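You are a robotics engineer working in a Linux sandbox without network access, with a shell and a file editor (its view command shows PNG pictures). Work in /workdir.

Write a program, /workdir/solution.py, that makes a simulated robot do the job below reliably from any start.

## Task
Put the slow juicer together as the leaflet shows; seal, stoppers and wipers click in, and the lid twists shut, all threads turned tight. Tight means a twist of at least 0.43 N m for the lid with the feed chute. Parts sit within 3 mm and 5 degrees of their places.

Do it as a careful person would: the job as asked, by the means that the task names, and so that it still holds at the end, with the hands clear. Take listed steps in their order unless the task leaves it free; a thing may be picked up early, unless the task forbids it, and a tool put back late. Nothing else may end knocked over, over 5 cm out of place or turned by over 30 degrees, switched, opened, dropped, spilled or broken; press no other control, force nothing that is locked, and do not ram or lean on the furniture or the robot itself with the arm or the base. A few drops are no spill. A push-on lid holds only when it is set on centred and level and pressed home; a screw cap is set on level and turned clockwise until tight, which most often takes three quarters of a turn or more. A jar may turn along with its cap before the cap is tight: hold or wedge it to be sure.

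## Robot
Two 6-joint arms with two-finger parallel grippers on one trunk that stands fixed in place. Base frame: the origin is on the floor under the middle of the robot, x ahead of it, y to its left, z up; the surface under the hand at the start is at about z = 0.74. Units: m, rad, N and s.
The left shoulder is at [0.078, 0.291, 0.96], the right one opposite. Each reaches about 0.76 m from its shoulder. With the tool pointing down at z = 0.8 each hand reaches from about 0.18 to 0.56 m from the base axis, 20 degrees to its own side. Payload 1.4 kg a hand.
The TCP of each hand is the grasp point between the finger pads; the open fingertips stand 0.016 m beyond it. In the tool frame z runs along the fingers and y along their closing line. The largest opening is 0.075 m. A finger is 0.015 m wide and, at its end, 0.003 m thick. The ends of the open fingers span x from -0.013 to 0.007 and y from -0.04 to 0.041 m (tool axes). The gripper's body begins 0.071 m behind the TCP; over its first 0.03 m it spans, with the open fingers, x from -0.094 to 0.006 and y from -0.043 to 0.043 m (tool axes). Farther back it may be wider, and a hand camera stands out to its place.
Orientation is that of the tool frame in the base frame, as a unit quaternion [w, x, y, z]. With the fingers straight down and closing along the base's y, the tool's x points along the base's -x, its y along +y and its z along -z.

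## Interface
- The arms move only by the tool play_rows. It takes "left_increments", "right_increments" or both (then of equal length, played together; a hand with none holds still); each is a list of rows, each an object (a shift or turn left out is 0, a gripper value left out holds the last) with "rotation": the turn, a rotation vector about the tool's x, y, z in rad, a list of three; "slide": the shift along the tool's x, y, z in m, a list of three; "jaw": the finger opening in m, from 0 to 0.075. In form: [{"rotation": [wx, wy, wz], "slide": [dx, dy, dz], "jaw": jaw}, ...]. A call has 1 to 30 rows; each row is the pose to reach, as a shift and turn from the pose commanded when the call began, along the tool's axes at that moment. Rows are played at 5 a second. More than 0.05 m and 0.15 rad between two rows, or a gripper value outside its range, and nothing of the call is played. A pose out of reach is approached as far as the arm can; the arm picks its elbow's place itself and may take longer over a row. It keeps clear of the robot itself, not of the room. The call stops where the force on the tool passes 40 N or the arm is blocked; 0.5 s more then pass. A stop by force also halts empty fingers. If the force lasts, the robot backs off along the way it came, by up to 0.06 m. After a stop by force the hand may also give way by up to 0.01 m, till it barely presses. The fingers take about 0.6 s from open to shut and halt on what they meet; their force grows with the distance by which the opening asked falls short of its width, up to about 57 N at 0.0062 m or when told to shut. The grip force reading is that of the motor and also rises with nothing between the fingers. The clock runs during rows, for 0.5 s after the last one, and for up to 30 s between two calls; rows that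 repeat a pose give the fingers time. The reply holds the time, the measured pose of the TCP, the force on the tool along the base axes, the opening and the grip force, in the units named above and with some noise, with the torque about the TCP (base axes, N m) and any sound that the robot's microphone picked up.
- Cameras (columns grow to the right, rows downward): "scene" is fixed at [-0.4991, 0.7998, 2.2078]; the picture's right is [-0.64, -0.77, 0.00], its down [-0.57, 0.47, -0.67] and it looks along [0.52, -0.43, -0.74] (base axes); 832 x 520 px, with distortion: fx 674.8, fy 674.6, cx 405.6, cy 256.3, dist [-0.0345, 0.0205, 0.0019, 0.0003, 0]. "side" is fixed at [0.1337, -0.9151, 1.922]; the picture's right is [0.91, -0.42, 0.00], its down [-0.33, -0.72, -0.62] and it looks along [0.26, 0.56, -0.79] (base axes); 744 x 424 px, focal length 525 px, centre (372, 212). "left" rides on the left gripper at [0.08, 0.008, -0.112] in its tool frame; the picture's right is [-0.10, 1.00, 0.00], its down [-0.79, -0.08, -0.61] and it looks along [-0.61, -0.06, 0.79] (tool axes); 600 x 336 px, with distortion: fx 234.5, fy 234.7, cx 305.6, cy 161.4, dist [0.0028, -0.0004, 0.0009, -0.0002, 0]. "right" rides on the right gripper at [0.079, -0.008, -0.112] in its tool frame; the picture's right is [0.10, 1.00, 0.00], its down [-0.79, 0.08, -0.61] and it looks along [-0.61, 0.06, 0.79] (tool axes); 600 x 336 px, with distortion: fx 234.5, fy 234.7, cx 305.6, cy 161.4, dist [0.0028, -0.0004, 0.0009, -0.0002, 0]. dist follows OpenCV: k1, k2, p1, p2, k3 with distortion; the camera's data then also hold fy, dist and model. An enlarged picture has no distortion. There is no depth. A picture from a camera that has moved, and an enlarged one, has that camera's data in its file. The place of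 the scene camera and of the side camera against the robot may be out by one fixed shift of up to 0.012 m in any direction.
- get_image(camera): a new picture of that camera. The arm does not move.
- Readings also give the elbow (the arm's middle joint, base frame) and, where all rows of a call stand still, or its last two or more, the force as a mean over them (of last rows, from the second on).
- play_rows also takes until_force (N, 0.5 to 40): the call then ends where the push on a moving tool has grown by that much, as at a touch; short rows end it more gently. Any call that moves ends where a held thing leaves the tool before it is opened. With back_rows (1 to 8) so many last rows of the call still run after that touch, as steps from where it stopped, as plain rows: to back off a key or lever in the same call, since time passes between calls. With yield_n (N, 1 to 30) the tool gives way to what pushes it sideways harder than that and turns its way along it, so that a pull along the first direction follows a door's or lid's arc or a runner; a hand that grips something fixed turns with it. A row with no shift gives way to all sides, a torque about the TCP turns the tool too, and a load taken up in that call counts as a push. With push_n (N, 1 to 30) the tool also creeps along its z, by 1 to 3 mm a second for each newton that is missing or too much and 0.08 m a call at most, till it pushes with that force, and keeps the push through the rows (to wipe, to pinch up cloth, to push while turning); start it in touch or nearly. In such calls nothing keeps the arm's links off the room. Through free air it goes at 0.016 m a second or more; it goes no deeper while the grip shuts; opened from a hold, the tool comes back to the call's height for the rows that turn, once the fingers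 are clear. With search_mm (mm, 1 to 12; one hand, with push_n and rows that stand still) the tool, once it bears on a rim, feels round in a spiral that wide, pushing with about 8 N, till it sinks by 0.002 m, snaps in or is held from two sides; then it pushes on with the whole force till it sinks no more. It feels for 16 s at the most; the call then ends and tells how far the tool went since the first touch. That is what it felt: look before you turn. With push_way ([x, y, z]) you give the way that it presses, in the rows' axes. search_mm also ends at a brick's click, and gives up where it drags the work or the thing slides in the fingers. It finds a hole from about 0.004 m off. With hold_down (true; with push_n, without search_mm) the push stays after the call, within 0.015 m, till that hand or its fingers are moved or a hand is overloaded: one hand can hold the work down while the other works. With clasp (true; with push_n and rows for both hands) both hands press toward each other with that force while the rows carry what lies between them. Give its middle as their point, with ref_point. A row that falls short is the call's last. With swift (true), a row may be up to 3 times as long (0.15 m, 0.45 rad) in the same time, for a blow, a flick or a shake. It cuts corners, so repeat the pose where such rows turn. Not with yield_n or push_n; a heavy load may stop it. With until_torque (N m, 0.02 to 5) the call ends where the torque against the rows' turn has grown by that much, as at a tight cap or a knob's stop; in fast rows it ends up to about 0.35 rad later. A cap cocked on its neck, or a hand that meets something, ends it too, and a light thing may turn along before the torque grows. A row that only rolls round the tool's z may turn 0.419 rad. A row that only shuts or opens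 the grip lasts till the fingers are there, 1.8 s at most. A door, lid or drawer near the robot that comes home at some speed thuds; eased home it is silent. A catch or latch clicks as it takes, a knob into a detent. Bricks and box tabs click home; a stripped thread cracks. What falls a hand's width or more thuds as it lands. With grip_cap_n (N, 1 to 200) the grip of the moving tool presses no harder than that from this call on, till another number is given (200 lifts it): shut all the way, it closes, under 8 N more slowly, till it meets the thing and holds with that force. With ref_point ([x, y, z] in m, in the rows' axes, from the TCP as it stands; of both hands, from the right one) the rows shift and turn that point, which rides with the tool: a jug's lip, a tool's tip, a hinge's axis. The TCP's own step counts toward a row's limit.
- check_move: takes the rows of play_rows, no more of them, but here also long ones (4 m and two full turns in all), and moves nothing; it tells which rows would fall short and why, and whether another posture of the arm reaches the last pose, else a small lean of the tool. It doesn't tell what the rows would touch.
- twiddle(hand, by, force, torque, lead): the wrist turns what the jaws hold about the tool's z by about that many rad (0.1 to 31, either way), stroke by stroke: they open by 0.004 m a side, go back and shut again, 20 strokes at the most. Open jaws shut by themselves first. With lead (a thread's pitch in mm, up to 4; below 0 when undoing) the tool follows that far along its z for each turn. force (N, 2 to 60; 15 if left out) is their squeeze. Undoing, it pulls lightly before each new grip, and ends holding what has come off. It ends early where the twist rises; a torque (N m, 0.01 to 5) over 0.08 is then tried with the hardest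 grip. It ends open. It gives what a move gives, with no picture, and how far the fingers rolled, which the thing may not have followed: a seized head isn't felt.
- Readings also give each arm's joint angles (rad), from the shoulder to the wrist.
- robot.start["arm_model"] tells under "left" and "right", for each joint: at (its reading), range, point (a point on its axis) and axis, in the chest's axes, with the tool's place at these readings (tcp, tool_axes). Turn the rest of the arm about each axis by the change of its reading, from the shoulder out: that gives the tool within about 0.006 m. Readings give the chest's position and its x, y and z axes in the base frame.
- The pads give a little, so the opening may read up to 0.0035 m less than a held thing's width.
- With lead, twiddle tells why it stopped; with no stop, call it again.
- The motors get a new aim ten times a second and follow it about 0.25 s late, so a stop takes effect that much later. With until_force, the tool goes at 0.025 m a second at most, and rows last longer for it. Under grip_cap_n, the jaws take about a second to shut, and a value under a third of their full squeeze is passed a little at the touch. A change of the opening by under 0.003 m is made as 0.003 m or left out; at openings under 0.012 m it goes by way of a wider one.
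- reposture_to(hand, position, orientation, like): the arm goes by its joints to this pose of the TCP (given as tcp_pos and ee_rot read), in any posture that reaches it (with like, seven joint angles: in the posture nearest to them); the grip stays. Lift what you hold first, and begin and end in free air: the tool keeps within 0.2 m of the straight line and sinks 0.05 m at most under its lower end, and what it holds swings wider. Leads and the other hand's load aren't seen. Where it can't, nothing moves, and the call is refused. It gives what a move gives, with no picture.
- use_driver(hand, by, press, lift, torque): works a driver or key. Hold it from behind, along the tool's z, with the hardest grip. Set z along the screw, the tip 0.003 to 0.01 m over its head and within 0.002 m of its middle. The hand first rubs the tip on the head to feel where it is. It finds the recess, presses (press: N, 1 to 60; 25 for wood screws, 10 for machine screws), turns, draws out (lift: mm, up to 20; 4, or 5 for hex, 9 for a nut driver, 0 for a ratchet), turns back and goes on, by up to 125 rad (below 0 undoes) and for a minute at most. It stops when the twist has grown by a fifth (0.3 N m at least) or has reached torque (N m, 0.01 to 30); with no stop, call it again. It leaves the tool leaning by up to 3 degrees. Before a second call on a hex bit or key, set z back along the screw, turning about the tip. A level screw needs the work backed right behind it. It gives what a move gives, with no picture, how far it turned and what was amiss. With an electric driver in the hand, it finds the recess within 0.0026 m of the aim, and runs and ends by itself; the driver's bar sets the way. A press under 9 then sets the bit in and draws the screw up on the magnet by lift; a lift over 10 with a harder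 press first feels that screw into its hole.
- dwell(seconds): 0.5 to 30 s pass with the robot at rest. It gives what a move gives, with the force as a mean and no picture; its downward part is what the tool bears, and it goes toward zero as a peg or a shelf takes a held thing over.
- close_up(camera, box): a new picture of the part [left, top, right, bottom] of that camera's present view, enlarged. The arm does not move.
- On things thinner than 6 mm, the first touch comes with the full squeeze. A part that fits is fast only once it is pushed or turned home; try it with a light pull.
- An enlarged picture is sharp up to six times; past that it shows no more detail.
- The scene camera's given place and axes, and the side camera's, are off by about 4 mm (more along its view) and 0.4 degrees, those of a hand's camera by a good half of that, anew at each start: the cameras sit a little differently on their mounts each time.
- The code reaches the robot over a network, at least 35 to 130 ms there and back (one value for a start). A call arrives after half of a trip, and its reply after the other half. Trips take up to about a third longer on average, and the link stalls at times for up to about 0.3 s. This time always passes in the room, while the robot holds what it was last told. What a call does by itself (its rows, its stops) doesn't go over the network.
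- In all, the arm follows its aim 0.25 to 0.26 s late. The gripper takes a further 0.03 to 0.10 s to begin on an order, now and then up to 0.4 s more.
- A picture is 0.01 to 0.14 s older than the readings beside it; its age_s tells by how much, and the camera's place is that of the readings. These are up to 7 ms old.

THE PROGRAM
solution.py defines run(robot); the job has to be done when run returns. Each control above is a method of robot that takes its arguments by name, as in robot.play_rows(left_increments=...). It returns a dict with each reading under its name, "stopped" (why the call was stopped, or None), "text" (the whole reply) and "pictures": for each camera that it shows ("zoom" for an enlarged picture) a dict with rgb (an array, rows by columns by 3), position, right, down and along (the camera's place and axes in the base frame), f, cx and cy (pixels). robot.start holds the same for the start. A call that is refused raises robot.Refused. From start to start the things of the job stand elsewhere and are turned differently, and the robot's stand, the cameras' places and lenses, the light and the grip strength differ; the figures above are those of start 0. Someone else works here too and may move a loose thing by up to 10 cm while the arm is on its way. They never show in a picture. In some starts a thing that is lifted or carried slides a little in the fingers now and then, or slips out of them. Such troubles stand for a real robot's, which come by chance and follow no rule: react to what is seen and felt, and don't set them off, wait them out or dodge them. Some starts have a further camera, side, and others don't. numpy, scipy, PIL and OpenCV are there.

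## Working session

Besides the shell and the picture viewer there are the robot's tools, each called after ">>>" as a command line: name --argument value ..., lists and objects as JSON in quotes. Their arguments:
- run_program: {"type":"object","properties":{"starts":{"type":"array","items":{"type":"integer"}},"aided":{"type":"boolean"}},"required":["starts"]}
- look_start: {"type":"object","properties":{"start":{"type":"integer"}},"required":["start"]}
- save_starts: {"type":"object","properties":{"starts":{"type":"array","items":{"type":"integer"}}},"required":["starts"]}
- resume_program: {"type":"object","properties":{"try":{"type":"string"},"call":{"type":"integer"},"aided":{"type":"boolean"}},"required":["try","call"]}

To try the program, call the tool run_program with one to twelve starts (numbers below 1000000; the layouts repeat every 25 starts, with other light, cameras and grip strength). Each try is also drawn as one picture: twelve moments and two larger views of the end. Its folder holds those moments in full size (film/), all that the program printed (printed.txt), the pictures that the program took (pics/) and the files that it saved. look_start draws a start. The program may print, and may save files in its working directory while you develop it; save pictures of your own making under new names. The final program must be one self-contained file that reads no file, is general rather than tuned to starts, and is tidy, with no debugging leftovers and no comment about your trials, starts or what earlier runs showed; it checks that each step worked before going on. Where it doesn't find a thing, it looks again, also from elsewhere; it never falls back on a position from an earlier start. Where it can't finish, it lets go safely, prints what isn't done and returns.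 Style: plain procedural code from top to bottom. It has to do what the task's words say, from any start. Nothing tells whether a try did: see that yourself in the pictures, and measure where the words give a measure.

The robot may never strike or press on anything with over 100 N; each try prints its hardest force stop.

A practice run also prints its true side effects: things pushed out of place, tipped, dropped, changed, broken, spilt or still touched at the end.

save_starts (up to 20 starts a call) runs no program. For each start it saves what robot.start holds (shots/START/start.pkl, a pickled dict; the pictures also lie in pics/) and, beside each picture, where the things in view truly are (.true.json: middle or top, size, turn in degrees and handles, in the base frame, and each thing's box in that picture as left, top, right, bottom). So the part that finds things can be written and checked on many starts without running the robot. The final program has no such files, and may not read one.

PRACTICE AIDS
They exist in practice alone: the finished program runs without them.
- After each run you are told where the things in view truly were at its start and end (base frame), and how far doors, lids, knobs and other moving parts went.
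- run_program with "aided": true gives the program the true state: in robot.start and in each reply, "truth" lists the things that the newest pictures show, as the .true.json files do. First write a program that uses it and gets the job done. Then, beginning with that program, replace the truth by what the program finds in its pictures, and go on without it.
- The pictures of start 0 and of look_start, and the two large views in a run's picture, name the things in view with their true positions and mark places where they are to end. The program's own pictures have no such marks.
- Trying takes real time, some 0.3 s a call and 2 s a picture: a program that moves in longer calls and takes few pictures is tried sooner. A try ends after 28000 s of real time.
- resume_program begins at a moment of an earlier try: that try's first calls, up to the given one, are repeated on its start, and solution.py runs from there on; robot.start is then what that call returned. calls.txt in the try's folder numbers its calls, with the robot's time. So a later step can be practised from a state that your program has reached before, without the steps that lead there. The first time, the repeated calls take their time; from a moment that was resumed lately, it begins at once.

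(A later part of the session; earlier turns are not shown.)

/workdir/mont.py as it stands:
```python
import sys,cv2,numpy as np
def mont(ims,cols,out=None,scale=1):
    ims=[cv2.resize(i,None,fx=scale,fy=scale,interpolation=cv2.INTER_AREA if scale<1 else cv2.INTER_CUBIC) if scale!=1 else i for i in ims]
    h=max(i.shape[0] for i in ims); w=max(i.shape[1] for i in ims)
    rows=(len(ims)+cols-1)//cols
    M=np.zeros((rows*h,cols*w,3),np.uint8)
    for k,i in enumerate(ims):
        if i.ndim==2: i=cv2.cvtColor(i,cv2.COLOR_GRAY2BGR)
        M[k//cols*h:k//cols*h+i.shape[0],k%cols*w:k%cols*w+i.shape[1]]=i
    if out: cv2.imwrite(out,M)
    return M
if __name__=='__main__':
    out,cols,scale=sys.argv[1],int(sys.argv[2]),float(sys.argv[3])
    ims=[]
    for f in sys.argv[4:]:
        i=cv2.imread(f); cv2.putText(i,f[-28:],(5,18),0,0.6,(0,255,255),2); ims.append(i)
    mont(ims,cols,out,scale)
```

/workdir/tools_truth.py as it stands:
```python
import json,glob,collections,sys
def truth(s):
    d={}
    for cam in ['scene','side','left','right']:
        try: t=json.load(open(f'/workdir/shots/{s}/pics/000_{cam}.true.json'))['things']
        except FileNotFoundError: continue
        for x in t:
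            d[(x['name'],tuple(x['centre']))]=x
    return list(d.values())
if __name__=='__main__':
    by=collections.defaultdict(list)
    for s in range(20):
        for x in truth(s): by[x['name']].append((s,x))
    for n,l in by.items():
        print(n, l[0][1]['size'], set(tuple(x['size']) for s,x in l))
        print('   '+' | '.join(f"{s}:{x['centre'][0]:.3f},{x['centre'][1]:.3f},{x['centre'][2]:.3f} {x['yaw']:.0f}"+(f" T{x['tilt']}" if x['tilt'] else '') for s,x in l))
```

>>> run_program --starts '[127,110,112,113]'

```text
start 127: the program ran to its end; ended at 1445 s after 1662 calls; force stops 0; side effects: none; picture: runs/045_start127/film.png
truly, at the start (base frame, m): juicer motor base middle [0.513, -0.074, 0.827], turned 1.0 degrees; juice beaker middle [0.35, -0.291, 0.795], turned 158.0 degrees; foam sieve middle [0.336, -0.463, 0.762], turned -93.0 degrees; pulp cup middle [0.435, -0.428, 0.8], turned -174.0 degrees; cleaning brush middle [0.275, -0.372, 0.765], turned -3.0 degrees; juicing drum middle [0.527, 0.302, 0.786], turned -91.0 degrees; wiper frame middle [0.367, 0.39, 0.77], turned -91.0 degrees; steel strainer middle [0.354, 0.158, 0.777], turned -111.0 degrees; auger middle [0.477, -0.615, 0.772], turned -131.0 degrees; feed funnel middle [0.658, -0.541, 0.762], turned -105.0 degrees; food pusher middle [0.292, -0.586, 0.797], turned 25.0 degrees; shaft seal middle [0.23, 0.419, 0.76], turned -114.0 degrees; juice stopper middle [0.252, 0.158, 0.761], turned 117.0 degrees; pulp stopper middle [0.251, 0.307, 0.761], turned -91.0 degrees; silicone wiper middle [0.242, 0.247, 0.775], turned -91.0 degrees; silicone wiper middle [0.241, 0.192, 0.775], turned -91.0 degrees
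truly, at the end (base frame, m): juicer motor base middle [0.331, -0.093, 0.827], turned -91.0 degrees; juice beaker middle [0.328, 0.035, 0.797], turned -102.0 degrees; foam sieve middle [0.328, 0.035, 0.839], turned -1.0 degrees; pulp cup middle [0.324, -0.221, 0.802], turned -91.0 degrees; cleaning brush middle [0.275, -0.171, 0.812], turned 91.0 degrees; juicing drum middle [0.333, -0.093, 0.918], turned -92.0 degrees; wiper frame middle [0.326, -0.091, 0.917], turned -92.0 degrees; steel strainer middle [0.327, -0.09, 0.924], turned -115.0 degrees; auger middle [0.327, -0.093, 0.93], turned -59.0 degrees; feed funnel middle [0.326, -0.092, 1.027], turned -66.0 degrees; food pusher middle [0.326, -0.092, 1.011], turned 122.0 degrees; shaft seal middle [0.327, -0.092, 0.893], turned 95.0 degrees; juice stopper middle [0.33, 0.004, 0.927], turned 145.0 degrees; pulp stopper middle [0.323, -0.188, 0.927], turned -149.0 degrees; silicone wiper middle [0.328, -0.038, 0.927], turned -92.0 degrees; silicone wiper middle [0.324, -0.144, 0.927], turned -92.0 degrees
[909] setback: the frame is not where it was
DONE 1444.8

start 110: the program ran to its end; ended at 2327 s after 2399 calls; force stops 0; side effects: none; picture: runs/045_start110/film.png
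truly, at the start (base frame, m): juicer motor base middle [0.479, 0.081, 0.827], turned 8.0 degrees; juice beaker middle [0.407, -0.255, 0.795], turned -168.0 degrees; foam sieve middle [0.323, -0.352, 0.762], turned 167.0 degrees; pulp cup middle [0.492, -0.411, 0.8], turned -32.0 degrees; cleaning brush middle [0.27, -0.275, 0.765], turned -8.0 degrees; juicing drum middle [0.556, 0.366, 0.786], turned -94.0 degrees; wiper frame middle [0.414, 0.519, 0.77], turned 1.0 degrees; steel strainer middle [0.405, 0.274, 0.777], turned 102.0 degrees; auger middle [0.24, -0.461, 0.773], turned 16.0 degrees; feed funnel middle [0.709, -0.437, 0.758], turned -29.0 degrees; food pusher middle [0.386, -0.508, 0.797], turned -53.0 degrees; shaft seal middle [0.274, 0.533, 0.76], turned 19.0 degrees; juice stopper middle [0.266, 0.387, 0.761], turned -43.0 degrees; pulp stopper middle [0.313, 0.286, 0.761], turned 124.0 degrees; silicone wiper middle [0.269, 0.329, 0.775], turned -94.0 degrees; silicone wiper middle [0.264, 0.274, 0.775], turned -94.0 degrees
truly, at the end (base frame, m): juicer motor base middle [0.325, 0.025, 0.827], turned -90.0 degrees; juice beaker middle [0.321, 0.152, 0.797], turned -115.0 degrees; foam sieve middle [0.533, -0.205, 0.76], turned -80.0 degrees; pulp cup middle [0.322, -0.104, 0.802], turned 38.0 degrees; cleaning brush middle [0.271, -0.058, 0.812], turned 90.0 degrees; juicing drum middle [0.328, 0.026, 0.918], turned -91.0 degrees; wiper frame middle [0.321, 0.027, 0.917], turned -70.0 degrees; steel strainer middle [0.321, 0.027, 0.924], turned 44.0 degrees; auger middle [0.322, 0.025, 0.93], turned 91.0 degrees; feed funnel middle [0.321, 0.026, 1.027], turned 40.0 degrees; food pusher middle [0.322, 0.027, 1.011], turned 30.0 degrees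; shaft seal middle [0.322, 0.027, 0.893], turned -90.0 degrees; juice stopper middle [0.324, 0.123, 0.927], turned -173.0 degrees; pulp stopper middle [0.32, -0.069, 0.927], turned 131.0 degrees; silicone wiper middle [0.32, 0.082, 0.927], turned 80.0 degrees; silicone wiper middle [0.321, -0.027, 0.927], turned 79.0 degrees
[480] setback: let fall on purpose: sieve
[684] setback: the lid is not where it was
[814] setback: the lid did not stay as it was put down
[940] setback: the hands cannot get at the sieve
[1032] setback: the hands cannot get at the sieve
[1136] setback: the hands cannot get at the sieve
[1240] setback: the hands cannot get at the sieve
GAVE UP ('sieve',)
[1971] setback: let fall on purpose: auger
DONE 2326.6

start 112: the program ran to its end; ended at 3104 s after 3103 calls; force stops 0; side effects: none; picture: runs/045_start112/film.png
truly, at the start (base frame, m): juicer motor base middle [0.452, 0.025, 0.827], turned -28.0 degrees; juice beaker middle [0.461, -0.2, 0.795], turned 159.0 degrees; foam sieve middle [0.371, -0.358, 0.762], turned -92.0 degrees; pulp cup middle [0.496, -0.364, 0.8], turned 31.0 degrees; cleaning brush middle [0.308, -0.268, 0.765], turned -2.0 degrees; juicing drum middle [0.585, 0.374, 0.786], turned -90.0 degrees; wiper frame middle [0.424, 0.461, 0.77], turned -90.0 degrees; steel strainer middle [0.423, 0.301, 0.777], turned -90.0 degrees; auger middle [0.451, -0.48, 0.773], turned -170.0 degrees; feed funnel middle [0.648, -0.44, 0.766], turned -141.0 degrees; food pusher middle [0.355, -0.456, 0.797], turned 6.0 degrees; shaft seal middle [0.281, 0.525, 0.76], turned -23.0 degrees; juice stopper middle [0.532, 0.222, 0.761], turned -8.0 degrees; pulp stopper middle [0.329, 0.396, 0.761], turned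 -68.0 degrees; silicone wiper middle [0.3, 0.316, 0.775], turned -90.0 degrees; silicone wiper middle [0.3, 0.261, 0.775], turned -90.0 degrees
truly, at the end (base frame, m): juicer motor base middle [0.32, 0.028, 0.827], turned -89.0 degrees; juice beaker middle [0.314, 0.156, 0.797], turned -170.0 degrees; foam sieve middle [0.312, 0.156, 0.839], turned 13.0 degrees; pulp cup middle [0.317, -0.1, 0.802], turned 116.0 degrees; cleaning brush middle [0.267, -0.052, 0.812], turned 101.0 degrees; juicing drum middle [0.322, 0.029, 0.918], turned -90.0 degrees; wiper frame middle [0.315, 0.03, 0.917], turned -90.0 degrees; steel strainer middle [0.315, 0.03, 0.924], turned -78.0 degrees; auger middle [0.316, 0.029, 0.93], turned -88.0 degrees; feed funnel middle [0.315, 0.029, 1.027], turned -77.0 degrees; food pusher middle [0.315, 0.029, 1.011], turned 99.0 degrees; shaft seal middle [0.316, 0.029, 0.893], turned -127.0 degrees; juice stopper middle [0.317, 0.125, 0.927], turned -29.0 degrees; pulp stopper middle [0.319, -0.064, 0.94], turned 82.0 degrees; silicone wiper middle [0.316, 0.083, 0.927], turned 89.0 degrees; silicone wiper middle [0.381, 0.131, 0.752], turned -168.0 degrees
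[728] setback: let fall on purpose: pulp stopper
[911] setback: the wiper 2 did not stay as it was put down
[1020] setback: the wiper 2 is not to be seen
[1278] setback: no grip brings the pulp stopper to its place
[1412] setback: the hands cannot get at the pulp stopper
[1600] setback: the pulp stopper does not sit in its place
[1847] setback: the pulp stopper does not sit in its place
GAVE UP ('juice stopper', 'pulp stopper')
[2093] setback: let fall on purpose: wiper 2
[2188] setback: the wiper 2 is not to be seen
[2288] setback: the hands cannot get at the wiper 2
[2394] setback: the hands cannot get at the wiper 2
[2487] setback: the hands cannot get at the wiper 2
[2591] setback: the hands cannot get at the wiper 2
[2696] setback: the hands cannot get at the wiper 2
GAVE UP ('wiper 2',)
DONE 3103.8

start 113: the program ran to its end; ended at 2084 s after 1930 calls; force stops 0; side effects: none; picture: runs/045_start113/film.png
truly, at the start (base frame, m): juicer motor base middle [0.434, -0.029, 0.827], turned 6.0 degrees; juice beaker middle [0.354, -0.236, 0.795], turned 90.0 degrees; foam sieve middle [0.315, -0.394, 0.762], turned -92.0 degrees; pulp cup middle [0.421, -0.383, 0.8], turned -92.0 degrees; cleaning brush middle [0.253, -0.304, 0.765], turned -2.0 degrees; juicing drum middle [0.559, 0.32, 0.786], turned -93.0 degrees; wiper frame middle [0.403, 0.414, 0.77], turned -93.0 degrees; steel strainer middle [0.391, 0.206, 0.777], turned 179.0 degrees; auger middle [0.436, -0.489, 0.773], turned -92.0 degrees; feed funnel middle [0.582, -0.467, 0.766], turned -60.0 degrees; food pusher middle [0.3, -0.514, 0.797], turned 75.0 degrees; shaft seal middle [0.238, 0.481, 0.757], turned -160.0 degrees; juice stopper middle [0.287, 0.39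, 0.761], turned -93.0 degrees; pulp stopper middle [0.295, 0.322, 0.761], turned -114.0 degrees; silicone wiper middle [0.272, 0.276, 0.775], turned -93.0 degrees; silicone wiper middle [0.269, 0.221, 0.775], turned -93.0 degrees
truly, at the end (base frame, m): juicer motor base middle [0.316, 0.004, 0.83], turned -68.0 degrees; juice beaker middle [0.289, 0.031, 0.94], turned 142.0 degrees; foam sieve middle [0.315, -0.394, 0.762], turned -92.0 degrees; pulp cup middle [0.36, -0.115, 0.803], turned -39.0 degrees; cleaning brush middle [0.293, -0.091, 0.814], turned 74.0 degrees; juicing drum middle [0.538, 0.327, 0.786], turned 19.0 degrees; wiper frame middle [0.364, 0.398, 0.77], turned -113.0 degrees; steel strainer middle [0.391, 0.206, 0.777], turned 179.0 degrees; auger middle [0.436, -0.489, 0.773], turned -92.0 degrees; feed funnel middle [0.582, -0.467, 0.766], turned -60.0 degrees; food pusher middle [0.3, -0.513, 0.797], turned 75.0 degrees; shaft seal middle [0.237, 0.481, 0.756], turned -161.0 degrees; juice stopper middle [0.287, 0.39, 0.761], turned -93.0 degrees; pulp stopper middle [0.295, 0.322, 0.761], turned -114.0 degrees; silicone wiper middle [0.272, 0.276, 0.775], turned -93.0 degrees; silicone wiper middle [0.269, 0.221, 0.775], turned -93.0 degrees
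[306] setback: the brush does not go in
[466] setback: the brush does not go in
[529] setback: there is no room to put the brush down
[739] setback: let fall on purpose: beaker
[885] setback: the hands cannot get at the beaker
[989] setback: the hands cannot get at the beaker
[1211] setback: the hands cannot get at the beaker
[1474] setback: no grip brings the beaker to its place
[1687] setback: the hands cannot get at the beaker
[1926] setback: the frame is not where it was
GAVE UP ('beaker',)
```

```bash
cd /workdir && cat seg.sh lg2.sh && ./lg2.sh 045_start110 "frame askew|SET|PART|setback|CLICK" 170 | sed -n 1,80p
```

```text
#!/bin/sh
# seg.sh run from to [exclude-regex] [width]: log lines of a range of calls
awk -F'[][ ]' -v a=$2 -v b=$3 '$2>=a && $2<=b' /workdir/runs/$1/log.txt | grep -v "${4:-settle\|guess\|flip}" | sed 's/  */ /g; s/\[ /[/g; s/ \]/]/g; s/\(\.[0-9][0-9]\)[0-9]*/\1/g; s/array//g; s/np.float64//g' | cut -c1-${5:-130}
#!/bin/sh
# lg2.sh run regex [width] : matching log lines, shortened
grep -h "$2" /workdir/runs/$1/log.txt | sed 's/  */ /g; s/\[ /[/g; s/ \]/]/g; s/\(\.[0-9][0-9]\)[0-9]*/\1/g; s/array//g; s/np.float64//g' | cut -c1-${3:-150}
```

```bash
cd /workdir && ./seg.sh 045_start113 150 310 settle 190 | head -120
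```

```text
[151 149] table funnel:0.85
[157 156] jolt base 0.71 0.71 
[157 156] ov17 le,ri base:0.76[-0.6 -0.1 0.2]
[160 159] jolt base 0.7 0.7 
[160 159] ov18 le,ri base:0.71[0.2 -0.1 0.]
[160 159] above 2.93
[163 163] jolt base 0.7 0.7 
[163 163] ov19 le,ri base:0.71[-0. -0. 0.]
[163 163] above 1.77
[164 166] at 1.41
[165 168] base width {'left': 0.00, 'right': 0.00}
[167 173] bear [3.02 1.8] {'left': 12.5, 'right': 12.5}
[168 176] carry [31.09 33.63] [([-1.26, 4.93, 2.91]), ([-3.97, 0.52, 0.37])] {'left': 0.00, 'right': 0.00}
[169 179] carry [30.87 33.14] [([-0.33, 3.25, 3.13]), ([-3.89, 1.17, 0.86])] {'left': 0.00, 'right': 0.00}
[170 182] carry [31.85 33.78] [([-1.65, 1.35, 2.15]), ([-4.91, 0.03, 0.22])] {'left': 0.00, 'right': 0.00}
[179 191] jolt base 0.6 0.6 
[179 191] ov20 sc,si,le,ri base:0.66[-1.8 0.6 1.6]
[184 201] CHECKPOINT base call 184
[184 201] direct brush 5.98
[184 201] via brush 2.72 True
[184 201] PART brush right seat True tilts [26. 65.] [0.3 -0.08 0.75] [0. -0.01 1.]
[202 214] table funnel:0.83
[205 219] jolt brush 0.85 0.86 
[205 219] ov21 ri brush:0.85[-0.4 0. -0.1]
[207 222] jolt brush 0.8 0.81 
[207 222] ov22 ri brush:0.80[0. 0.2 -0.1]
[207 222] above 1.01
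[208 225] at 0.84
[209 226] width 11.8 11.0 58.2
[211 228] jolt brush 0.92 0.92 
[211 228] ov23 ri brush:0.92[1.1 0.9 -0.]
[233 247] table 
[237 247] jolt brush 0.45 0.45 
[237 247] ov24 ri,le,sc,si brush:0.67[1.4 -2.9 -2.] base:0.70[-0.2 -0. 0.4]
[240 253] jolt brush 0.77 0.68 
[240 253] ov25 ri,le brush:0.80[-0.3 -1.6 -0.1] base:0.64[-0. 0. 0.]
[240 253] gate h 33.5 off [2.92 -3.27] rot [-1.15 -1.74 0.32] sd 0.43
[243 256] jolt brush 0.75 0.67 
[243 256] ov26 ri,le brush:0.78[-0.2 -0.7 -0.1] base:0.68[0. -0. 0.]
[243 256] gate h 36.6 off [-0.51 0.95] rot [0.35 -0.14 0.56] sd 0.38
[244 260] peck 2 [0. 0.] h 30.4 off [0.45 0.84] rot [0.32 -0.09 -0.01]
[245 262] peck 2 [-0.49 0.27] h 30.3 off [-1.77 1.01] rot [0.17 0.35 -0.08]
[246 265] peck 2 [-0.61 -0.86] h 30.3 off [-1.06 -0.77] rot [-0.03 0.1 0.25]
[247 268] peck 2 [0.21 -0.41] h 30.2 off [-0.39 -1.1] rot [-0.31 0.25 0.08]
[250 271] jolt brush 0.76 0.63 
[250 271] ov27 ri,le brush:0.80[0.2 -0.3 -0.] base:0.64[0.2 0. 0.]
[250 271] gate h 32.8 off [-0.55 -0.84] rot [-0.29 0.16 -0.5] sd 0.37
[251 274] peck 2 [0.03 -0.45] h 30.3 off [0.91 -0.33] rot [-0.06 0.06 0.04]
[252 277] peck 2 [0.88 -0.07] h 30.4 off [0.5 0.54] rot [0.23 -0.05 -0.07]
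[253 280] peck 2 [0.01 1.23] h 30.5 off [-0.61 2.02] rot [0.41 -0.14 0.1]
[254 283] peck 2 [-1.12 -0.35] h 30.4 off [-0.43 -1.34] rot [0.11 0.07 -0.15]
[257 285] jolt brush 0.75 0.69 
[257 285] ov28 ri,le brush:0.81[-0.4 -0.5 -0.3] base:0.63[0.1 0.1 0.]
[257 285] gate h 34.3 off [0.28 0.19] rot [0.54 0.35 -0.21] sd 0.36
[258 289] peck 2 [0.63 0.64] h 30.3 off [-0.01 1.1] rot [0.41 -0.01 -0.03]
[259 292] peck 2 [-1.24 0.86] h 30.4 off [-1.44 0.04] rot [0.2 0.09 -0.07]
[260 294] peck 2 [-0.1 -0.72] h 30.2 off [-0.92 -0.33] rot [0.06 0.25 0.06]
[261 297] peck 2 [0.32 0.68] h 30.3 off [-1.34 1.07] rot [0.2 0.09 -0.07]
[264 300] jolt brush 0.78 0.65 
[264 300] ov29 ri,le brush:0.82[0.7 -0.2 -0.2] base:0.64[-0.1 0.2 0.]
[264 300] gate h 33.6 off [-1.28 -0.11] rot [0.09 0.09 -0.01] sd 0.36
[267 303] jolt brush 0.77 0.63 
[267 303] ov30 ri,le brush:0.83[-0.7 0.3 0.2] base:0.64[0. -0. -0.]
[267 303] gate h 33.2 off [-0.93 -0.32] rot [-0.07 0.1 -0.21] sd 0.34
[268 307] peck 2 [-1.11 -1.03] h 30.1 off [-0.62 -2.5] rot [-0.39 0.19 -0.]
[269 309] peck 2 [1.82 -0.58] h 30.2 off [1.81 2.78] rot [0.03 -0.06 0.15]
[270 312] peck 2 [-1.14 1.11] h 30.5 off [-1.14 -0.08] rot [-0.12 -0.1 -0.15]
[271 315] peck 2 [-0.71 -0.99] h 29.8 off [0.13 -1.22] rot [0.19 0.18 0.32]
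[274 318] jolt brush 0.74 0.63 
[274 318] ov31 ri,le brush:0.84[1. -0.6 -0.] base:0.65[0. 0.1 0.]
[274 318] gate h 32.5 off [0.81 -2.6] rot [-0.44 -0.36 -0.22] sd 0.35
[277 321] jolt brush 0.77 0.64 
[277 321] ov32 ri,le brush:0.85[-0.3 0.1 -0.1] base:0.63[0. -0. 0.]
[277 321] gate h 32.3 off [-1.12 -1.73] rot [-0.14 0.27 -0.] sd 0.33
[278 324] peck 2 [0.93 1.05] h 30.3 off [-0.47 2.09] rot [-0.27 0.2 -0.01]
[279 327] peck 2 [-1.89 0.28] h 30.1 off [-1.19 -0.18] rot [0.25 -0.08 -0.]
[280 330] peck 2 [0.12 -1.06] h 30.1 off [1.04 -1.44] rot [-0.24 0.09 0.23]
[281 333] peck 2 [-0.01 1.91] h 30.3 off [-1.73 2.65] rot [0.31 0. -0.12]
[284 336] jolt brush 0.78 0.67 
[284 336] ov33 ri,le brush:0.86[0. -0.2 -0.] base:0.64[0.1 -0. 0.]
[284 336] gate h 33.6 off [-1.04 -3.51] rot [-0.58 0.25 0.25] sd 0.35
[287 339] jolt brush 0.77 0.46 
[287 339] ov34 ri,le brush:0.84[0.1 0. -0.] base:0.65[0. -0. 0.]
[287 339] gate h 35.7 off [1.44 2.13] rot [0.42 -0.59 -0.16] sd 0.33
[288 342] peck 2 [-1.87 -1.08] h 30.4 off [-0.1 0.5] rot [0.68 0.08 0.17]
[289 345] peck 2 [-0.06 -0.2] h 30.5 off [-0.34 2.75] rot [0.5 0.09 0.08]
[290 348] peck 2 [-3.38 0.16] h 30.3 off [-1.72 -1.98] rot [0.03 0.2 0.1]
[291 351] peck 2 [-1.14 -2.09] h 30.3 off [1.06 0.58] rot [0.41 0.1 0.23]
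[294 353] jolt brush 0.79 0.64 
[294 353] ov35 ri,le brush:0.85[0.7 -0. -0.1] base:0.67[0. -0.1 0.]
[294 353] gate h 35.7 off [-0.89 1.07] rot [0.17 0.03 -0.11] sd 0.34
[297 357] jolt brush 0.76 0.66 
[297 357] ov36 ri,le brush:0.88[-0.9 -0.1 -0.1] base:0.63[0. -0. -0.]
[297 357] gate h 32.5 off [-1.6 -1.61] rot [0.1 0.36 -0.15] sd 0.33
[298 360] peck 2 [-0.98 0.77] h 30.1 off [-0.74 0.8] rot [0.15 -0.04 0.]
[299 363] peck 2 [-3.27 -0.75] h 30.2 off [-0.87 -2.28] rot [0.29 -0.03 0.31]
[300 366] peck 2 [0.33 -0.96] h 30.0 off [1.37 1.06] rot [0.26 -0.13 0.19]
[301 369] peck 2 [-1.93 1.7] h 30.1 off [-1.98 0.01] rot [-0. 0.11 0.13]
[304 371] jolt brush 0.76 0.67 
[304 371] ov37 ri,le brush:0.87[0.4 -0.4 -0.1] base:0.64[0. 0.1 0.]
[304 371] gate h 34.1 off [-0.67 0.83] rot [0.23 0.48 0.22] sd 0.35
[305 375] peck 2 [-1.84 -1.52] h 30.1 off [0.42 -1.32] rot [0.28 -0.14 0.06]
[306 378] peck 2 [0.61 0.87] h 30.0 off [0.1 1.46] rot [0.17 -0.05 -0.15]
[306 378] Setback: the brush does not go in.
[310 379] review [0.86 0.22 0.54 0.65 0.55 0.75 0.81 0.86 0.84 0.79 0.64 0.5 0.55 0.41]
```

```bash
cd /workdir && cat ov.py | head -30; python3 ov.py 2 045_start113 26 36; ./lg2.sh 045_start110 "frame askew\|SET\|PART\|etback\|CLICK" 170 | sed -n 28,80p
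```

```text
import sys,cv2,glob,numpy as np
from mont import mont
# ov.py run cols id id ... ; id = overlay number, or fN for film frame N
out=[]; run=None
for a in sys.argv[2:]:
    if 'start' in a: run=a; continue
    if a[0]=='f':
        i=cv2.imread(sorted(glob.glob(f'runs/{run}/film/*.png'))[int(a[1:])]); k=400/i.shape[0]; i=cv2.resize(i,None,fx=k,fy=k,interpolation=cv2.INTER_AREA); w=i.shape[1]; out.append(i[:,max(0,w//2-200):w//2+200]); continue
    n,_,k=a.partition('.'); i=cv2.imread(f'runs/{run}/ov/{int(n):03d}.jpg'); t=[i[:,x:x+400] for x in range(0,i.shape[1],400)]
    out+=[t[int(c)] for c in k] if k else t
mont(out,int(sys.argv[1]),'v/a.png')
[1550 1486] PART frame left seat True tilts [20. 19.] [0.32 0.02 0.91] [-0. -0. 1.]
[1617 1544] SET frame [-1.03 -0.39 -0.13] 0.1 0.52 True
[1622 1554] PART wiper 1 left seat True tilts [29. 29.] [0.32 0.08 0.92] [-0. -0. 1.]
[1682 1601] frame askew -0.9 wiper off [2.36 0.86 16.16]
[1686 1605] SET wiper 1 [2.66 -0.04 -1.94] 0.7 0.78 True
[1690 1613] CLICK {'left': ('wiper 1', ([0.15, -0.09, -0.99]))}
[1711 1646] SET wiper 1 [2.11 0.62 -0.24] 0.2 0.80 True
[1715 1653] CLICK {'left': ('wiper 1', ([0.15, -0.09, -0.98]))}
[1739 1689] SET wiper 1 [1.27 1.27 -0.11] 0.3 0.85 True
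[1744 1697] PART wiper 2 left seat True tilts [19. 20.] [0.32 -0.03 0.92] [0. 0. 1.]
[1805 1744] frame askew -2.3 wiper off [0.87 0.61 12.6]
[1808 1746] frame askew 0.1 wiper off [-0.19 -0.23 13.3]
[1812 1750] SET wiper 2 [-0.12 -0.28 -0.16] 0.3 0.72 True
[1816 1759] CLICK {'right': ('wiper 2', ([0.23, 0.13, -0.97]))}
[1837 1794] SET wiper 2 [0.41 -0.64 -0.22] 0.2 0.67 True
[1841 1802] CLICK {'right': ('wiper 2', ([0.23, 0.13, -0.97]))}
[1862 1836] SET wiper 2 [-0.14 0.14 0.2] 0.3 0.68 True
[1867 1846] PART strainer left seat True tilts [20. 19.] [0.32 0.02 0.9] [-0. -0. 1.]
[1931 1894] SET strainer [-0.9 -0.55 -0.03] 0.0 0.69 True
[1936 1903] PART auger right seat True tilts [19. 20.] [0.32 0.02 0.91] [-0. -0. 1.]
[1971 1933] Setback: let fall on purpose: auger.
[2067 2007] PART auger right seat True tilts [24. 25.] [0.32 0.02 0.91] [-0. -0. 1.]
[2130 2084] SET auger [1.22 -0.02 0.07] 0.0 0.51 True
[2135 2094] PART lid right seat True tilts [24. 25.] [0.32 0.02 0.95] [-0. -0. 1.]
[2197 2139] SET lid [-0.29 -0.05 4.83] 0.2 0.60 True
[2259 2204] PART funnel right seat True tilts [41. 40.] [0.32 0.02 1.01] [0. 0. 1.]
[2322 2254] SET funnel [0.08 -0.6 0.46] 0.1 0.77 True
[2327 2262] PART pusher right seat True tilts [45. 44.] [0.32 0.02 0.96] [0. 0. 1.]
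[2394 2318] SET pusher [0.91 -0.49 0.1] 0.2 0.70 True
```

View /workdir/v/a.png

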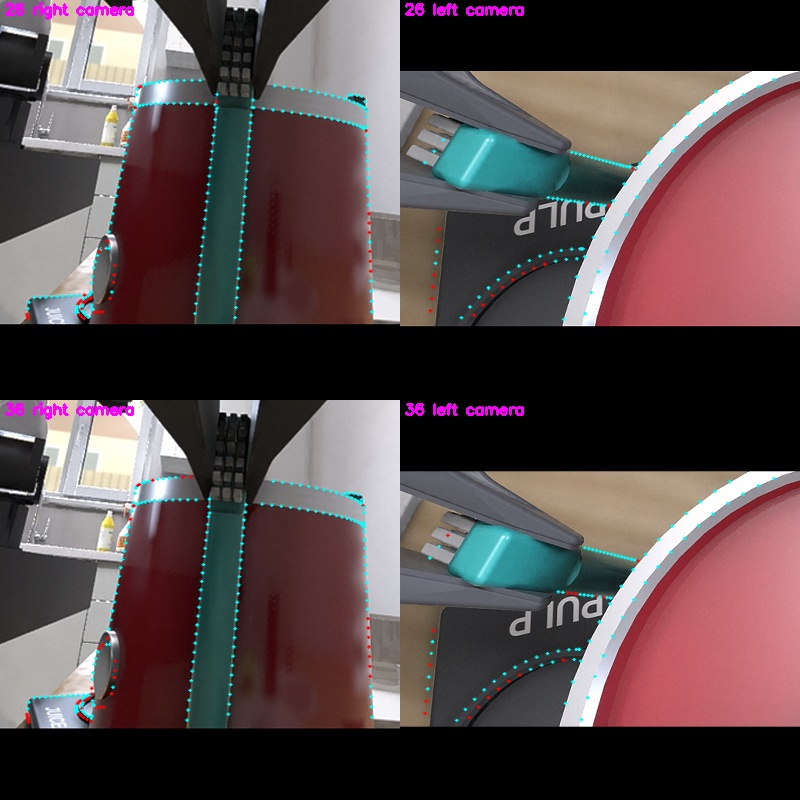

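```bash
cd /workdir && ./seg.sh 045_start110 1550 1740 "settle\|jolt\|push" 150 | head -70
```

```text
[1550 1486] CHECKPOINT juice stopper call 1550
[1550 1486] direct frame 1.92
[1550 1486] PART frame left seat True tilts [20. 19.] [0.32 0.02 0.91] [-0. -0. 1.]
[1568 1490] table 
[1571 1495] ov102 le frame:0.60[-0.5 -0. 0.1]
[1573 1498] ov103 le frame:0.55[0.2 -0.2 0.]
[1573 1498] above 1.61
[1574 1501] at 2.25
[1575 1504] at 1.43
[1576 1505] width 2.5 2.8 59.8
[1578 1507] ov104 le frame:0.52[0.5 -0.1 1.7]
[1598 1519] table 
[1602 1519] ov105 le,ri,sc,si frame:0.51[0.5 0.5 1.2] drum:0.75[-0.1 -0.1 0.2]
[1605 1525] ov106 le,ri frame:0.49[-0.5 -0.9 0.4] drum:0.74[0. -0. 0.]
[1605 1525] gate h 62.8 off [0.14 -1.54] rot [0.04 0. 0.16] sd 0.11
[1608 1529] ov107 le,ri frame:0.48[0. 0.2 -0.1] drum:0.74[-0. -0. 0.]
[1608 1529] gate h 63.6 off [-1.08 -0.74] rot [-0.21 -0.02 0.12] sd 0.11
[1609 1533] peck 2 [0. 0.] h 58.4 off [-1.65 -0.48] rot [-0.06 0.57 -0.04]
[1610 1534] peck 1.5 [0. 0.] h 53.2 off [-1.48 -0.24] rot [-0.16 0.62 -0.06]
[1611 1536] peck 1.5 [0. 0.] h 43.3 off [-1.11 -0.71] rot [-0.18 0.79 -0.16]
[1612 1538] peck 1.5 [0. 0.] h 27.3 off [-0.96 -0.82] rot [-0.34 0.73 -0.19]
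[1613 1540] peck 1.5 [0. 0.] h 11.5 off [-1.4 -0.75] rot [-0.17 0.61 0.07]
[1617 1544] ov108 le,ri frame:0.53[-0.4 1. -0.1] drum:0.78[0. 0. -0.]
[1617 1544] SET frame [-1.03 -0.39 -0.13] 0.1 0.52 True
[1622 1554] CHECKPOINT frame call 1622
[1622 1554] direct wiper 1 2.16
[1622 1554] PART wiper 1 left seat True tilts [29. 29.] [0.32 0.08 0.92] [-0. -0. 1.]
[1640 1559] table 
[1643 1563] ov109 le wiper 1:0.88[-0.2 -0.3 0.1]
[1645 1566] ov110 le wiper 1:0.88[-0.1 -0.2 0.]
[1645 1566] above 1.17
[1646 1570] at 1.19
[1647 1571] width 11.6 10.9 60.2
[1649 1573] ov111 le wiper 1:0.94[-1.2 0. 0.5]
[1670 1587] table 
[1674 1587] ov112 le,ri,sc,si wiper 1:0.88[-0.3 -2. -1.5] frame:0.60[-1.1 0.3 -0.4]
[1677 1593] ov113 le,ri wiper 1:0.84[-0.4 -0.1 0.9] frame:0.60[0. 0.1 -0.1]
[1677 1593] gate h 40.2 off [0.42 0.34] rot [0.24 -0.01 -0.34] sd 0.26
[1678 1597] peck 2 [0. 0.] h 33.2 off [2.54 2.38] rot [0.66 -0.57 0.25]
[1679 1599] peck 1.5 [0. 0.] h 27.8 off [2.56 2.02] rot [0.55 -0.67 0.18]
[1680 1601] peck 1.5 [0. 0.] h 16.5 off [2.18 2.65] rot [0.51 -0.66 0.11]
[1682 1601] ov114 le,ri wiper 1:0.85[0.1 -0.3 -0.] frame:0.60[0. 0. -0.]
[1682 1601] frame askew -0.9 wiper off [2.36 0.86 16.16]
[1686 1605] ov115 le,ri wiper 1:0.79[0. 3. -3.5] frame:0.59[-0. 0. -0.]
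[1686 1605] SET wiper 1 [2.66 -0.04 -1.94] 0.7 0.78 True
[1690 1613] CLICK {'left': ('wiper 1', ([0.15, -0.09, -0.99]))}
[1698 1624] ov116 le,ri wiper 1:0.78[-0.3 0.8 0.6] frame:0.58[0.1 0.2 -0.]
[1711 1646] ov117 le,ri wiper 1:0.81[-0.7 2.1 -0.9] frame:0.56[0. 0. -0.]
[1711 1646] SET wiper 1 [2.11 0.62 -0.24] 0.2 0.80 True
[1715 1653] CLICK {'left': ('wiper 1', ([0.15, -0.09, -0.98]))}
[1723 1664] ov118 le,ri wiper 1:0.81[-0.6 2.2 -0.3] frame:0.59[0.1 0.1 -0.1]
[1726 1667] ov119 le,ri wiper 1:0.82[-0. -0. 0.] frame:0.59[0. 0. 0.]
[1739 1689] ov120 le,ri wiper 1:0.85[-1.4 1.4 -0.2] frame:0.59[0. 0. -0.]
[1739 1689] SET wiper 1 [1.27 1.27 -0.11] 0.3 0.85 True
```

```bash
cd /workdir && python3 ov.py 3 045_start110 102 103 104 108 113 118.0; ./lg2.sh 045_start110 "located frame\|guess frame\|flip frame\|MAKE ROOM" 170
```

```text
[96 70] guess frame 0 0.68 0.49 [0.42 0.52 0.77] [0.46 0.57 0.47 0.57 0.54 0.58]
[96 70] guess frame 0 0.68 0.49 [0.42 0.52 0.77] [0.55 0.57 0.45 0.58 0.49 0.58]
[96 70] guess frame 0 0.68 0.46 [0.42 0.52 0.77] [0.57 0.51 0.55 0.47 0.57 0.6]
[96 70] guess frame 0 0.68 0.45 [0.42 0.52 0.77] [0.59 0.56 0.48 0.56 0.55 0.53]
[96 70] guess frame 0 0.67 0.47 [0.42 0.52 0.77] [0.57 0.55 0.46 0.58 0.5 0.54]
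[96 70] flip frame 0.68 []
[96 70] located frame 0.68 0.49 [418.4 520.38 770.03] tilt 0 yaw 162
[585 582] MAKE ROOM lid 101.62 right
[628 631] MAKE ROOM lid 133.90 right
[666 669] MAKE ROOM lid 90.17 right
[778 748] MAKE ROOM lid 146.70 right
[903 864] MAKE ROOM lid 132.60 right
```

View /workdir/v/a.png

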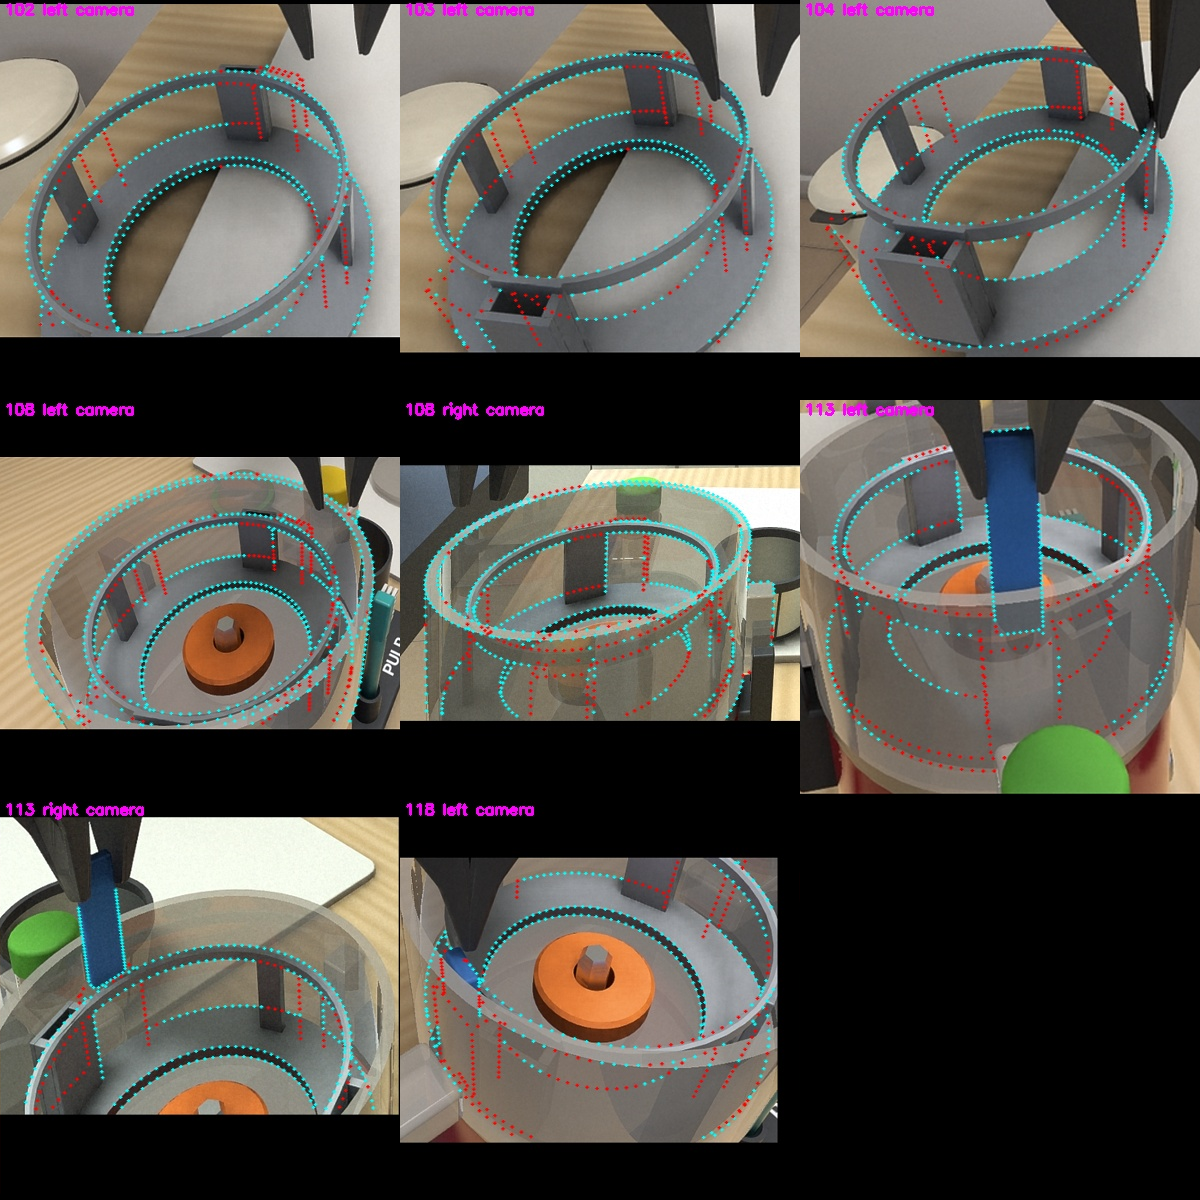

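```bash
cd /workdir && for d in runs/03[5-9]_* runs/04*; do [ -f $d/log.txt ] && echo "$(basename $d) clicks $(grep -c CLICK $d/log.txt) frame $(grep 'SET frame' $d/log.txt | awk '{print substr($(NF-1),1,4)}' | tr '\n' ' ') merit $(grep -m1 'located frame' $d/log.txt | awk '{print $5}')"; done; ./seg.sh 045_start112 728 1850 "settle\|jolt\|push\|guess\|flip\|above\|at \| ov\|peck\|gate\|table" 140 | head -70
```

```text
035_start50 clicks 4 frame 0.61  merit 0.72
035_start53 clicks 4 frame 0.67  merit 0.73
036_start57 clicks 4 frame 0.61  merit 0.74
036_start58 clicks 0 frame  merit 0.7
036_start68 clicks 4 frame 0.67  merit 0.83
036_start78 clicks 4 frame 0.59  merit 0.76
038_start56 clicks 0 frame  merit 0.79
038_start58 clicks 0 frame  merit 0.71
038_start66 clicks 2 frame 0.72  merit 0.77
038_start67 clicks 4 frame 0.70  merit 0.67
039_start0 clicks 0 frame  merit 
040_start39 clicks 4 frame 0.73  merit 0.72
040_start81 clicks 4 frame 0.66  merit 0.81
040_start82 clicks 4 frame 0.64  merit 0.7
040_start83 clicks 4 frame 0.63  merit 0.8
041_start81 clicks 0 frame  merit 
042_start83 clicks 0 frame  merit 
044_start101 clicks 3 frame 0.63  merit 0.75
044_start102 clicks 4 frame 0.71  merit 0.81
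044_start104 clicks 3 frame 0.61  merit 0.79
044_start109 clicks 4 frame 0.66  merit 0.78
045_start110 clicks 6 frame 0.52  merit 0.68
045_start112 clicks 4 frame 0.57  merit 0.7
045_start113 clicks 0 frame  merit 0.8
045_start127 clicks 4 frame 0.61  merit 0.82
[728 726] Setback: let fall on purpose: pulp stopper.
[824 803] survey pulp s:0.22 ['pulp stopper']
[824 803] located pulp stopper 0.76 0.38 [410.11 179.2 753.05] tilt 178 yaw 177
[837 836] located pulp stopper 0.75 0.4 [410.25 178.72 751.56] tilt 178 yaw 180
[838 836] SET juice stopper [0.3 0.4 0.95] 1.6 0.75 True
[838 836] direct pulp stopper inf
[838 836] via pulp stopper inf None
[838 836] MAKE ROOM strainer 84.31 left
[863 857] width 4.0 4.0 50.9
[875 876] direct pulp stopper inf
[875 876] via pulp stopper inf None
[875 876] MAKE ROOM wiper 2 111.25 left
[900 893] width 4.4 3.59 50.8
[911 909] Setback: the wiper 2 did not stay as it was put down.
[1006 989] survey wiper :-0.07 ['wiper 2']
[1006 989] located wiper 2 0.53 0.01 [253.37 30.85 771.08] tilt 19 yaw 89
[1020 1030] located wiper 2 0.39 0.01 [256.87 41.83 779.15] tilt 6 yaw 15
[1020 1030] Setback: the wiper 2 is not to be seen.
[1108 1099] survey ['wiper 2']
[1108 1099] located wiper 2 0.56 0.24 [300.19 317.04 774.2] tilt 1 yaw 87
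[1118 1121] located wiper 2 0.56 0.13 [301.56 325.83 775.74] tilt 2 yaw 105
[1119 1121] SET juice stopper [-0.41 0.57 0.32] 1.7 0.75 True
[1119 1121] direct pulp stopper inf
[1119 1121] via pulp stopper inf None
[1119 1121] MAKE ROOM strainer 118.58 left
[1144 1140] width 4.0 3.59 51.3
[1156 1157] direct pulp stopper inf
[1156 1157] via pulp stopper inf None
[1156 1157] MAKE ROOM strainer 112.86 left
[1186 1185] width 4.0 4.4 51.3
[1198 1202] direct pulp stopper inf
[1198 1202] via pulp stopper inf None
[1198 1202] MAKE ROOM strainer 116.59 left
[1224 1221] width 4.0 3.2 51.0
[1236 1237] direct pulp stopper inf
[1236 1237] via pulp stopper inf None
[1236 1237] MAKE ROOM wiper 1 128.33 left
[1263 1257] width 4.4 3.59 51.2
[1278 1278] Setback: no grip brings the pulp stopper to its place.
[1360 1342] survey wiper :0.18 ['wiper 2']
[1360 1342] located wiper 2 0.98 0.34 [440.83 298.19 749.86] tilt 89 yaw -81
[1370 1361] located wiper 2 1.01 0.38 [440.85 298.19 749.84] tilt 90 yaw -79
[1371 1361] SET juice stopper [0.66 0.33 0.81] 1.8 0.73 True
[1371 1361] direct pulp stopper inf
[1371 1361] via pulp stopper inf None
[1371 1361] MAKE ROOM wiper 1 143.63 left
[1400 1387] width 11.6 11.2 50.9
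[1412 1403] direct pulp stopper inf
[1412 1403] via pulp stopper inf None
[1506 1473] survey ['pulp stopper']
[1506 1473] located pulp stopper 0.77 0.42 [410.16 179.61 753.41] tilt 179 yaw -179
[1518 1507] located pulp stopper 0.64 0.37 [409.44 182.09 750.1] tilt 1 yaw 0
[1519 1507] SET juice stopper [0.47 0.25 0.97] 1.8 0.75 True
[1519 1507] direct pulp stopper 2.17
[1548 1535] width 29.6 28.40 11.9
[1587 1573] SET pulp stopper [-2.29 -4.02 1.65] 0.4 0.88 False
[1594 1581] SET pulp stopper [-2.23 -4.39 2.06] 0.5 0.53 False
[1600 1586] SET pulp stopper [-1.43 -4.1 2.21] 1.1 0.52 False
[1600 1586] Setback: the pulp stopper does not sit in its place.
[1689 1657] survey base:0.83 []
[1690 1657] SET juice stopper [0.62 0.29 0.89] 1.7 0.73 True
[1690 1657] direct pulp stopper 1.69
[1718 1684] width 29.6 28.79 14.5
[1755 1712] SET pulp stopper [0.99 -1.67 1.88] 0.5 0.50 True
[1759 1720] CLICK {'left': ('juice stopper', ([0.22, -0.13, -0.97])), 'right': ('pulp stopper', ([0.26, 0.22, -0.94]))}
[1783 1752] !! play_rows None [('heard', 'snap')]
[1796 1774] SET juice stopper [0.26 0.64 0.33] 1.3 0.77 True
[1798 1774] SET pulp stopper [-1.51 1.93 2.03] 0.5 0.66 True
[1802 1781] CLICK {'left': ('juice stopper', ([0.22, -0.13, -0.97])), 'right': ('pulp stopper', ([0.26, 0.22, -0.94]))}
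[1833 1829] SET juice stopper [0.23 0.2 0.51] 1.4 0.76 True
```

```bash
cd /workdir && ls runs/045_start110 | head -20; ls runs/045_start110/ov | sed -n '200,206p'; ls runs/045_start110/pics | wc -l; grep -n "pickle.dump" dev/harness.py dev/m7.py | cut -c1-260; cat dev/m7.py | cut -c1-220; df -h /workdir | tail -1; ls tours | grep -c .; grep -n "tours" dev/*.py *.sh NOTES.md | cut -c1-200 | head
```

```text
calls.txt
fail1.pkl
fail2.pkl
fail3.pkl
fail4.pkl
fail5.pkl
fail6.pkl
fail7.pkl
fail8.pkl
film
film.png
log.txt
ov
pics
printed.txt
solution.py
views
2530
dev/harness.py:29:        pickle.dump(dict(where={n:where(n) for n in PLACE},support=r,shots=[dict(camera=s['camera'],f=s['f'],centre=s['centre'],size=s['size'],jpg=cv2.imencode('.jpg',s['rgb'][...,::-1],[1,97,cv2.IMWRITE_JPEG_SAMPLING_FACTOR,cv2.IMWRITE_JPEG_
dev/harness.py:43:    pickle.dump(d,open(f,'wb'))
dev/harness.py:113:    pickle.dump([dict(camera=s['camera'],f=s['f'],centre=s['centre'],tag=None if 'view' in s['camera'] else 'parked',robot=[(solid(p),m,g) for p,m,g in s['robot']],jpg=cv2.imencode('.jpg',s['rgb'][...,::-1],[1,98,cv2.IMWRITE_JPEG_SAMPLING_FA
STATE+=['MERIT']
_survey=survey
def survey():
    _survey()
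    if not N.get('surveyed'): N['surveyed']=1; checkpoint('survey')
_Setback_init=Setback.__init__
def _init(s,*a): _Setback_init(s,*a); N['sb']=N.get('sb',0)+1; dump('fail',f"fail{N['sb']}.pkl"); builtins.print(f"[{N['call']}] setback:",*a)
Setback.__init__=_init
@guard
def run(robot):
    tag='survey'
    if robot.start['t']>0: tag=restore(robot)
    else:
        begin(robot)
        for h in HANDS: see_fingers(h)
    for names in STEPS[[s[0] for s in STEPS].index(tag)+1 if tag!='survey' else 0:]:
        if not carry_out(names): give_up([names]); builtins.print('GAVE UP',names); return
        checkpoint(names[0])
        if names[0]==UNTIL: break
    builtins.print('DONE',N['t'])
UNTIL='pusher'
/dev/vda        252G   14G   68G  18% /
80
dev/auger.py:14:    shots=load_tour(s); PLACE.update(pickle.load(open(f'tours/{s}_ref.pkl','rb'))); G.append(dict(shots=best_shots(apply(where('auger'),PAINTED['auger']),shots,4),state=({n:where(n) fo
dev/harness.py:116:    if not MERIT and not globals().get('MOCK'): save_shots(shots,f'/workdir/tours/{START}_shots.pkl'); dump('tour',f'/workdir/tours/{START}_state.pkl')
dev/m6.py:13:    os.makedirs('/workdir/tours',exist_ok=True)
dev/m6.py:14:    save_shots(shots,f'/workdir/tours/{START}_shots.pkl'); dump('tour',f'/workdir/tours/{START}_state.pkl')
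dev/t_b.py:4:    shots=load_tour(s); PLACE.update({k:v for k,v in pickle.load(open(f'tours/{s}_found.pkl','rb')).items()})
dev/t_find.py:35:    builtins.print(); 0 and pickle.dump(dict(PLACE=PLACE,DOUBT=DOUBT,OFFSETS=OFFSETS,merit={a[1]:a[2:] for a in LOG if a[0]=='located'},flips=[a for a in LOG if a[0]=='flip']),open(f'
dev/t_moved.py:6:    shots=load_tour(s,('scene',)); d=pickle.load(open(f'tours/{s}_found.pkl','rb')); PLACE.update(d['PLACE']); DOUBT[:]=d['DOUBT']; OFFSETS.update(d['OFFSETS'])
dev/tour.py:1:"""exec this: offline access to saved tours"""
dev/tour.py:6:    DOUBT[:]=0; load(f'/workdir/tours/{s}_state.pkl'); S=dict(TRUNK=TRUNK,PALM=PALM,LENS=LENS,LINK=LINK,KNUCKLE=KNUCKLE,F1=FINGERS[1],F2=FINGERS[-1]); out=[]
dev/tour.py:7:    for d in pickle.load(open(f'/workdir/tours/{s}_shots.pkl','rb')):
```

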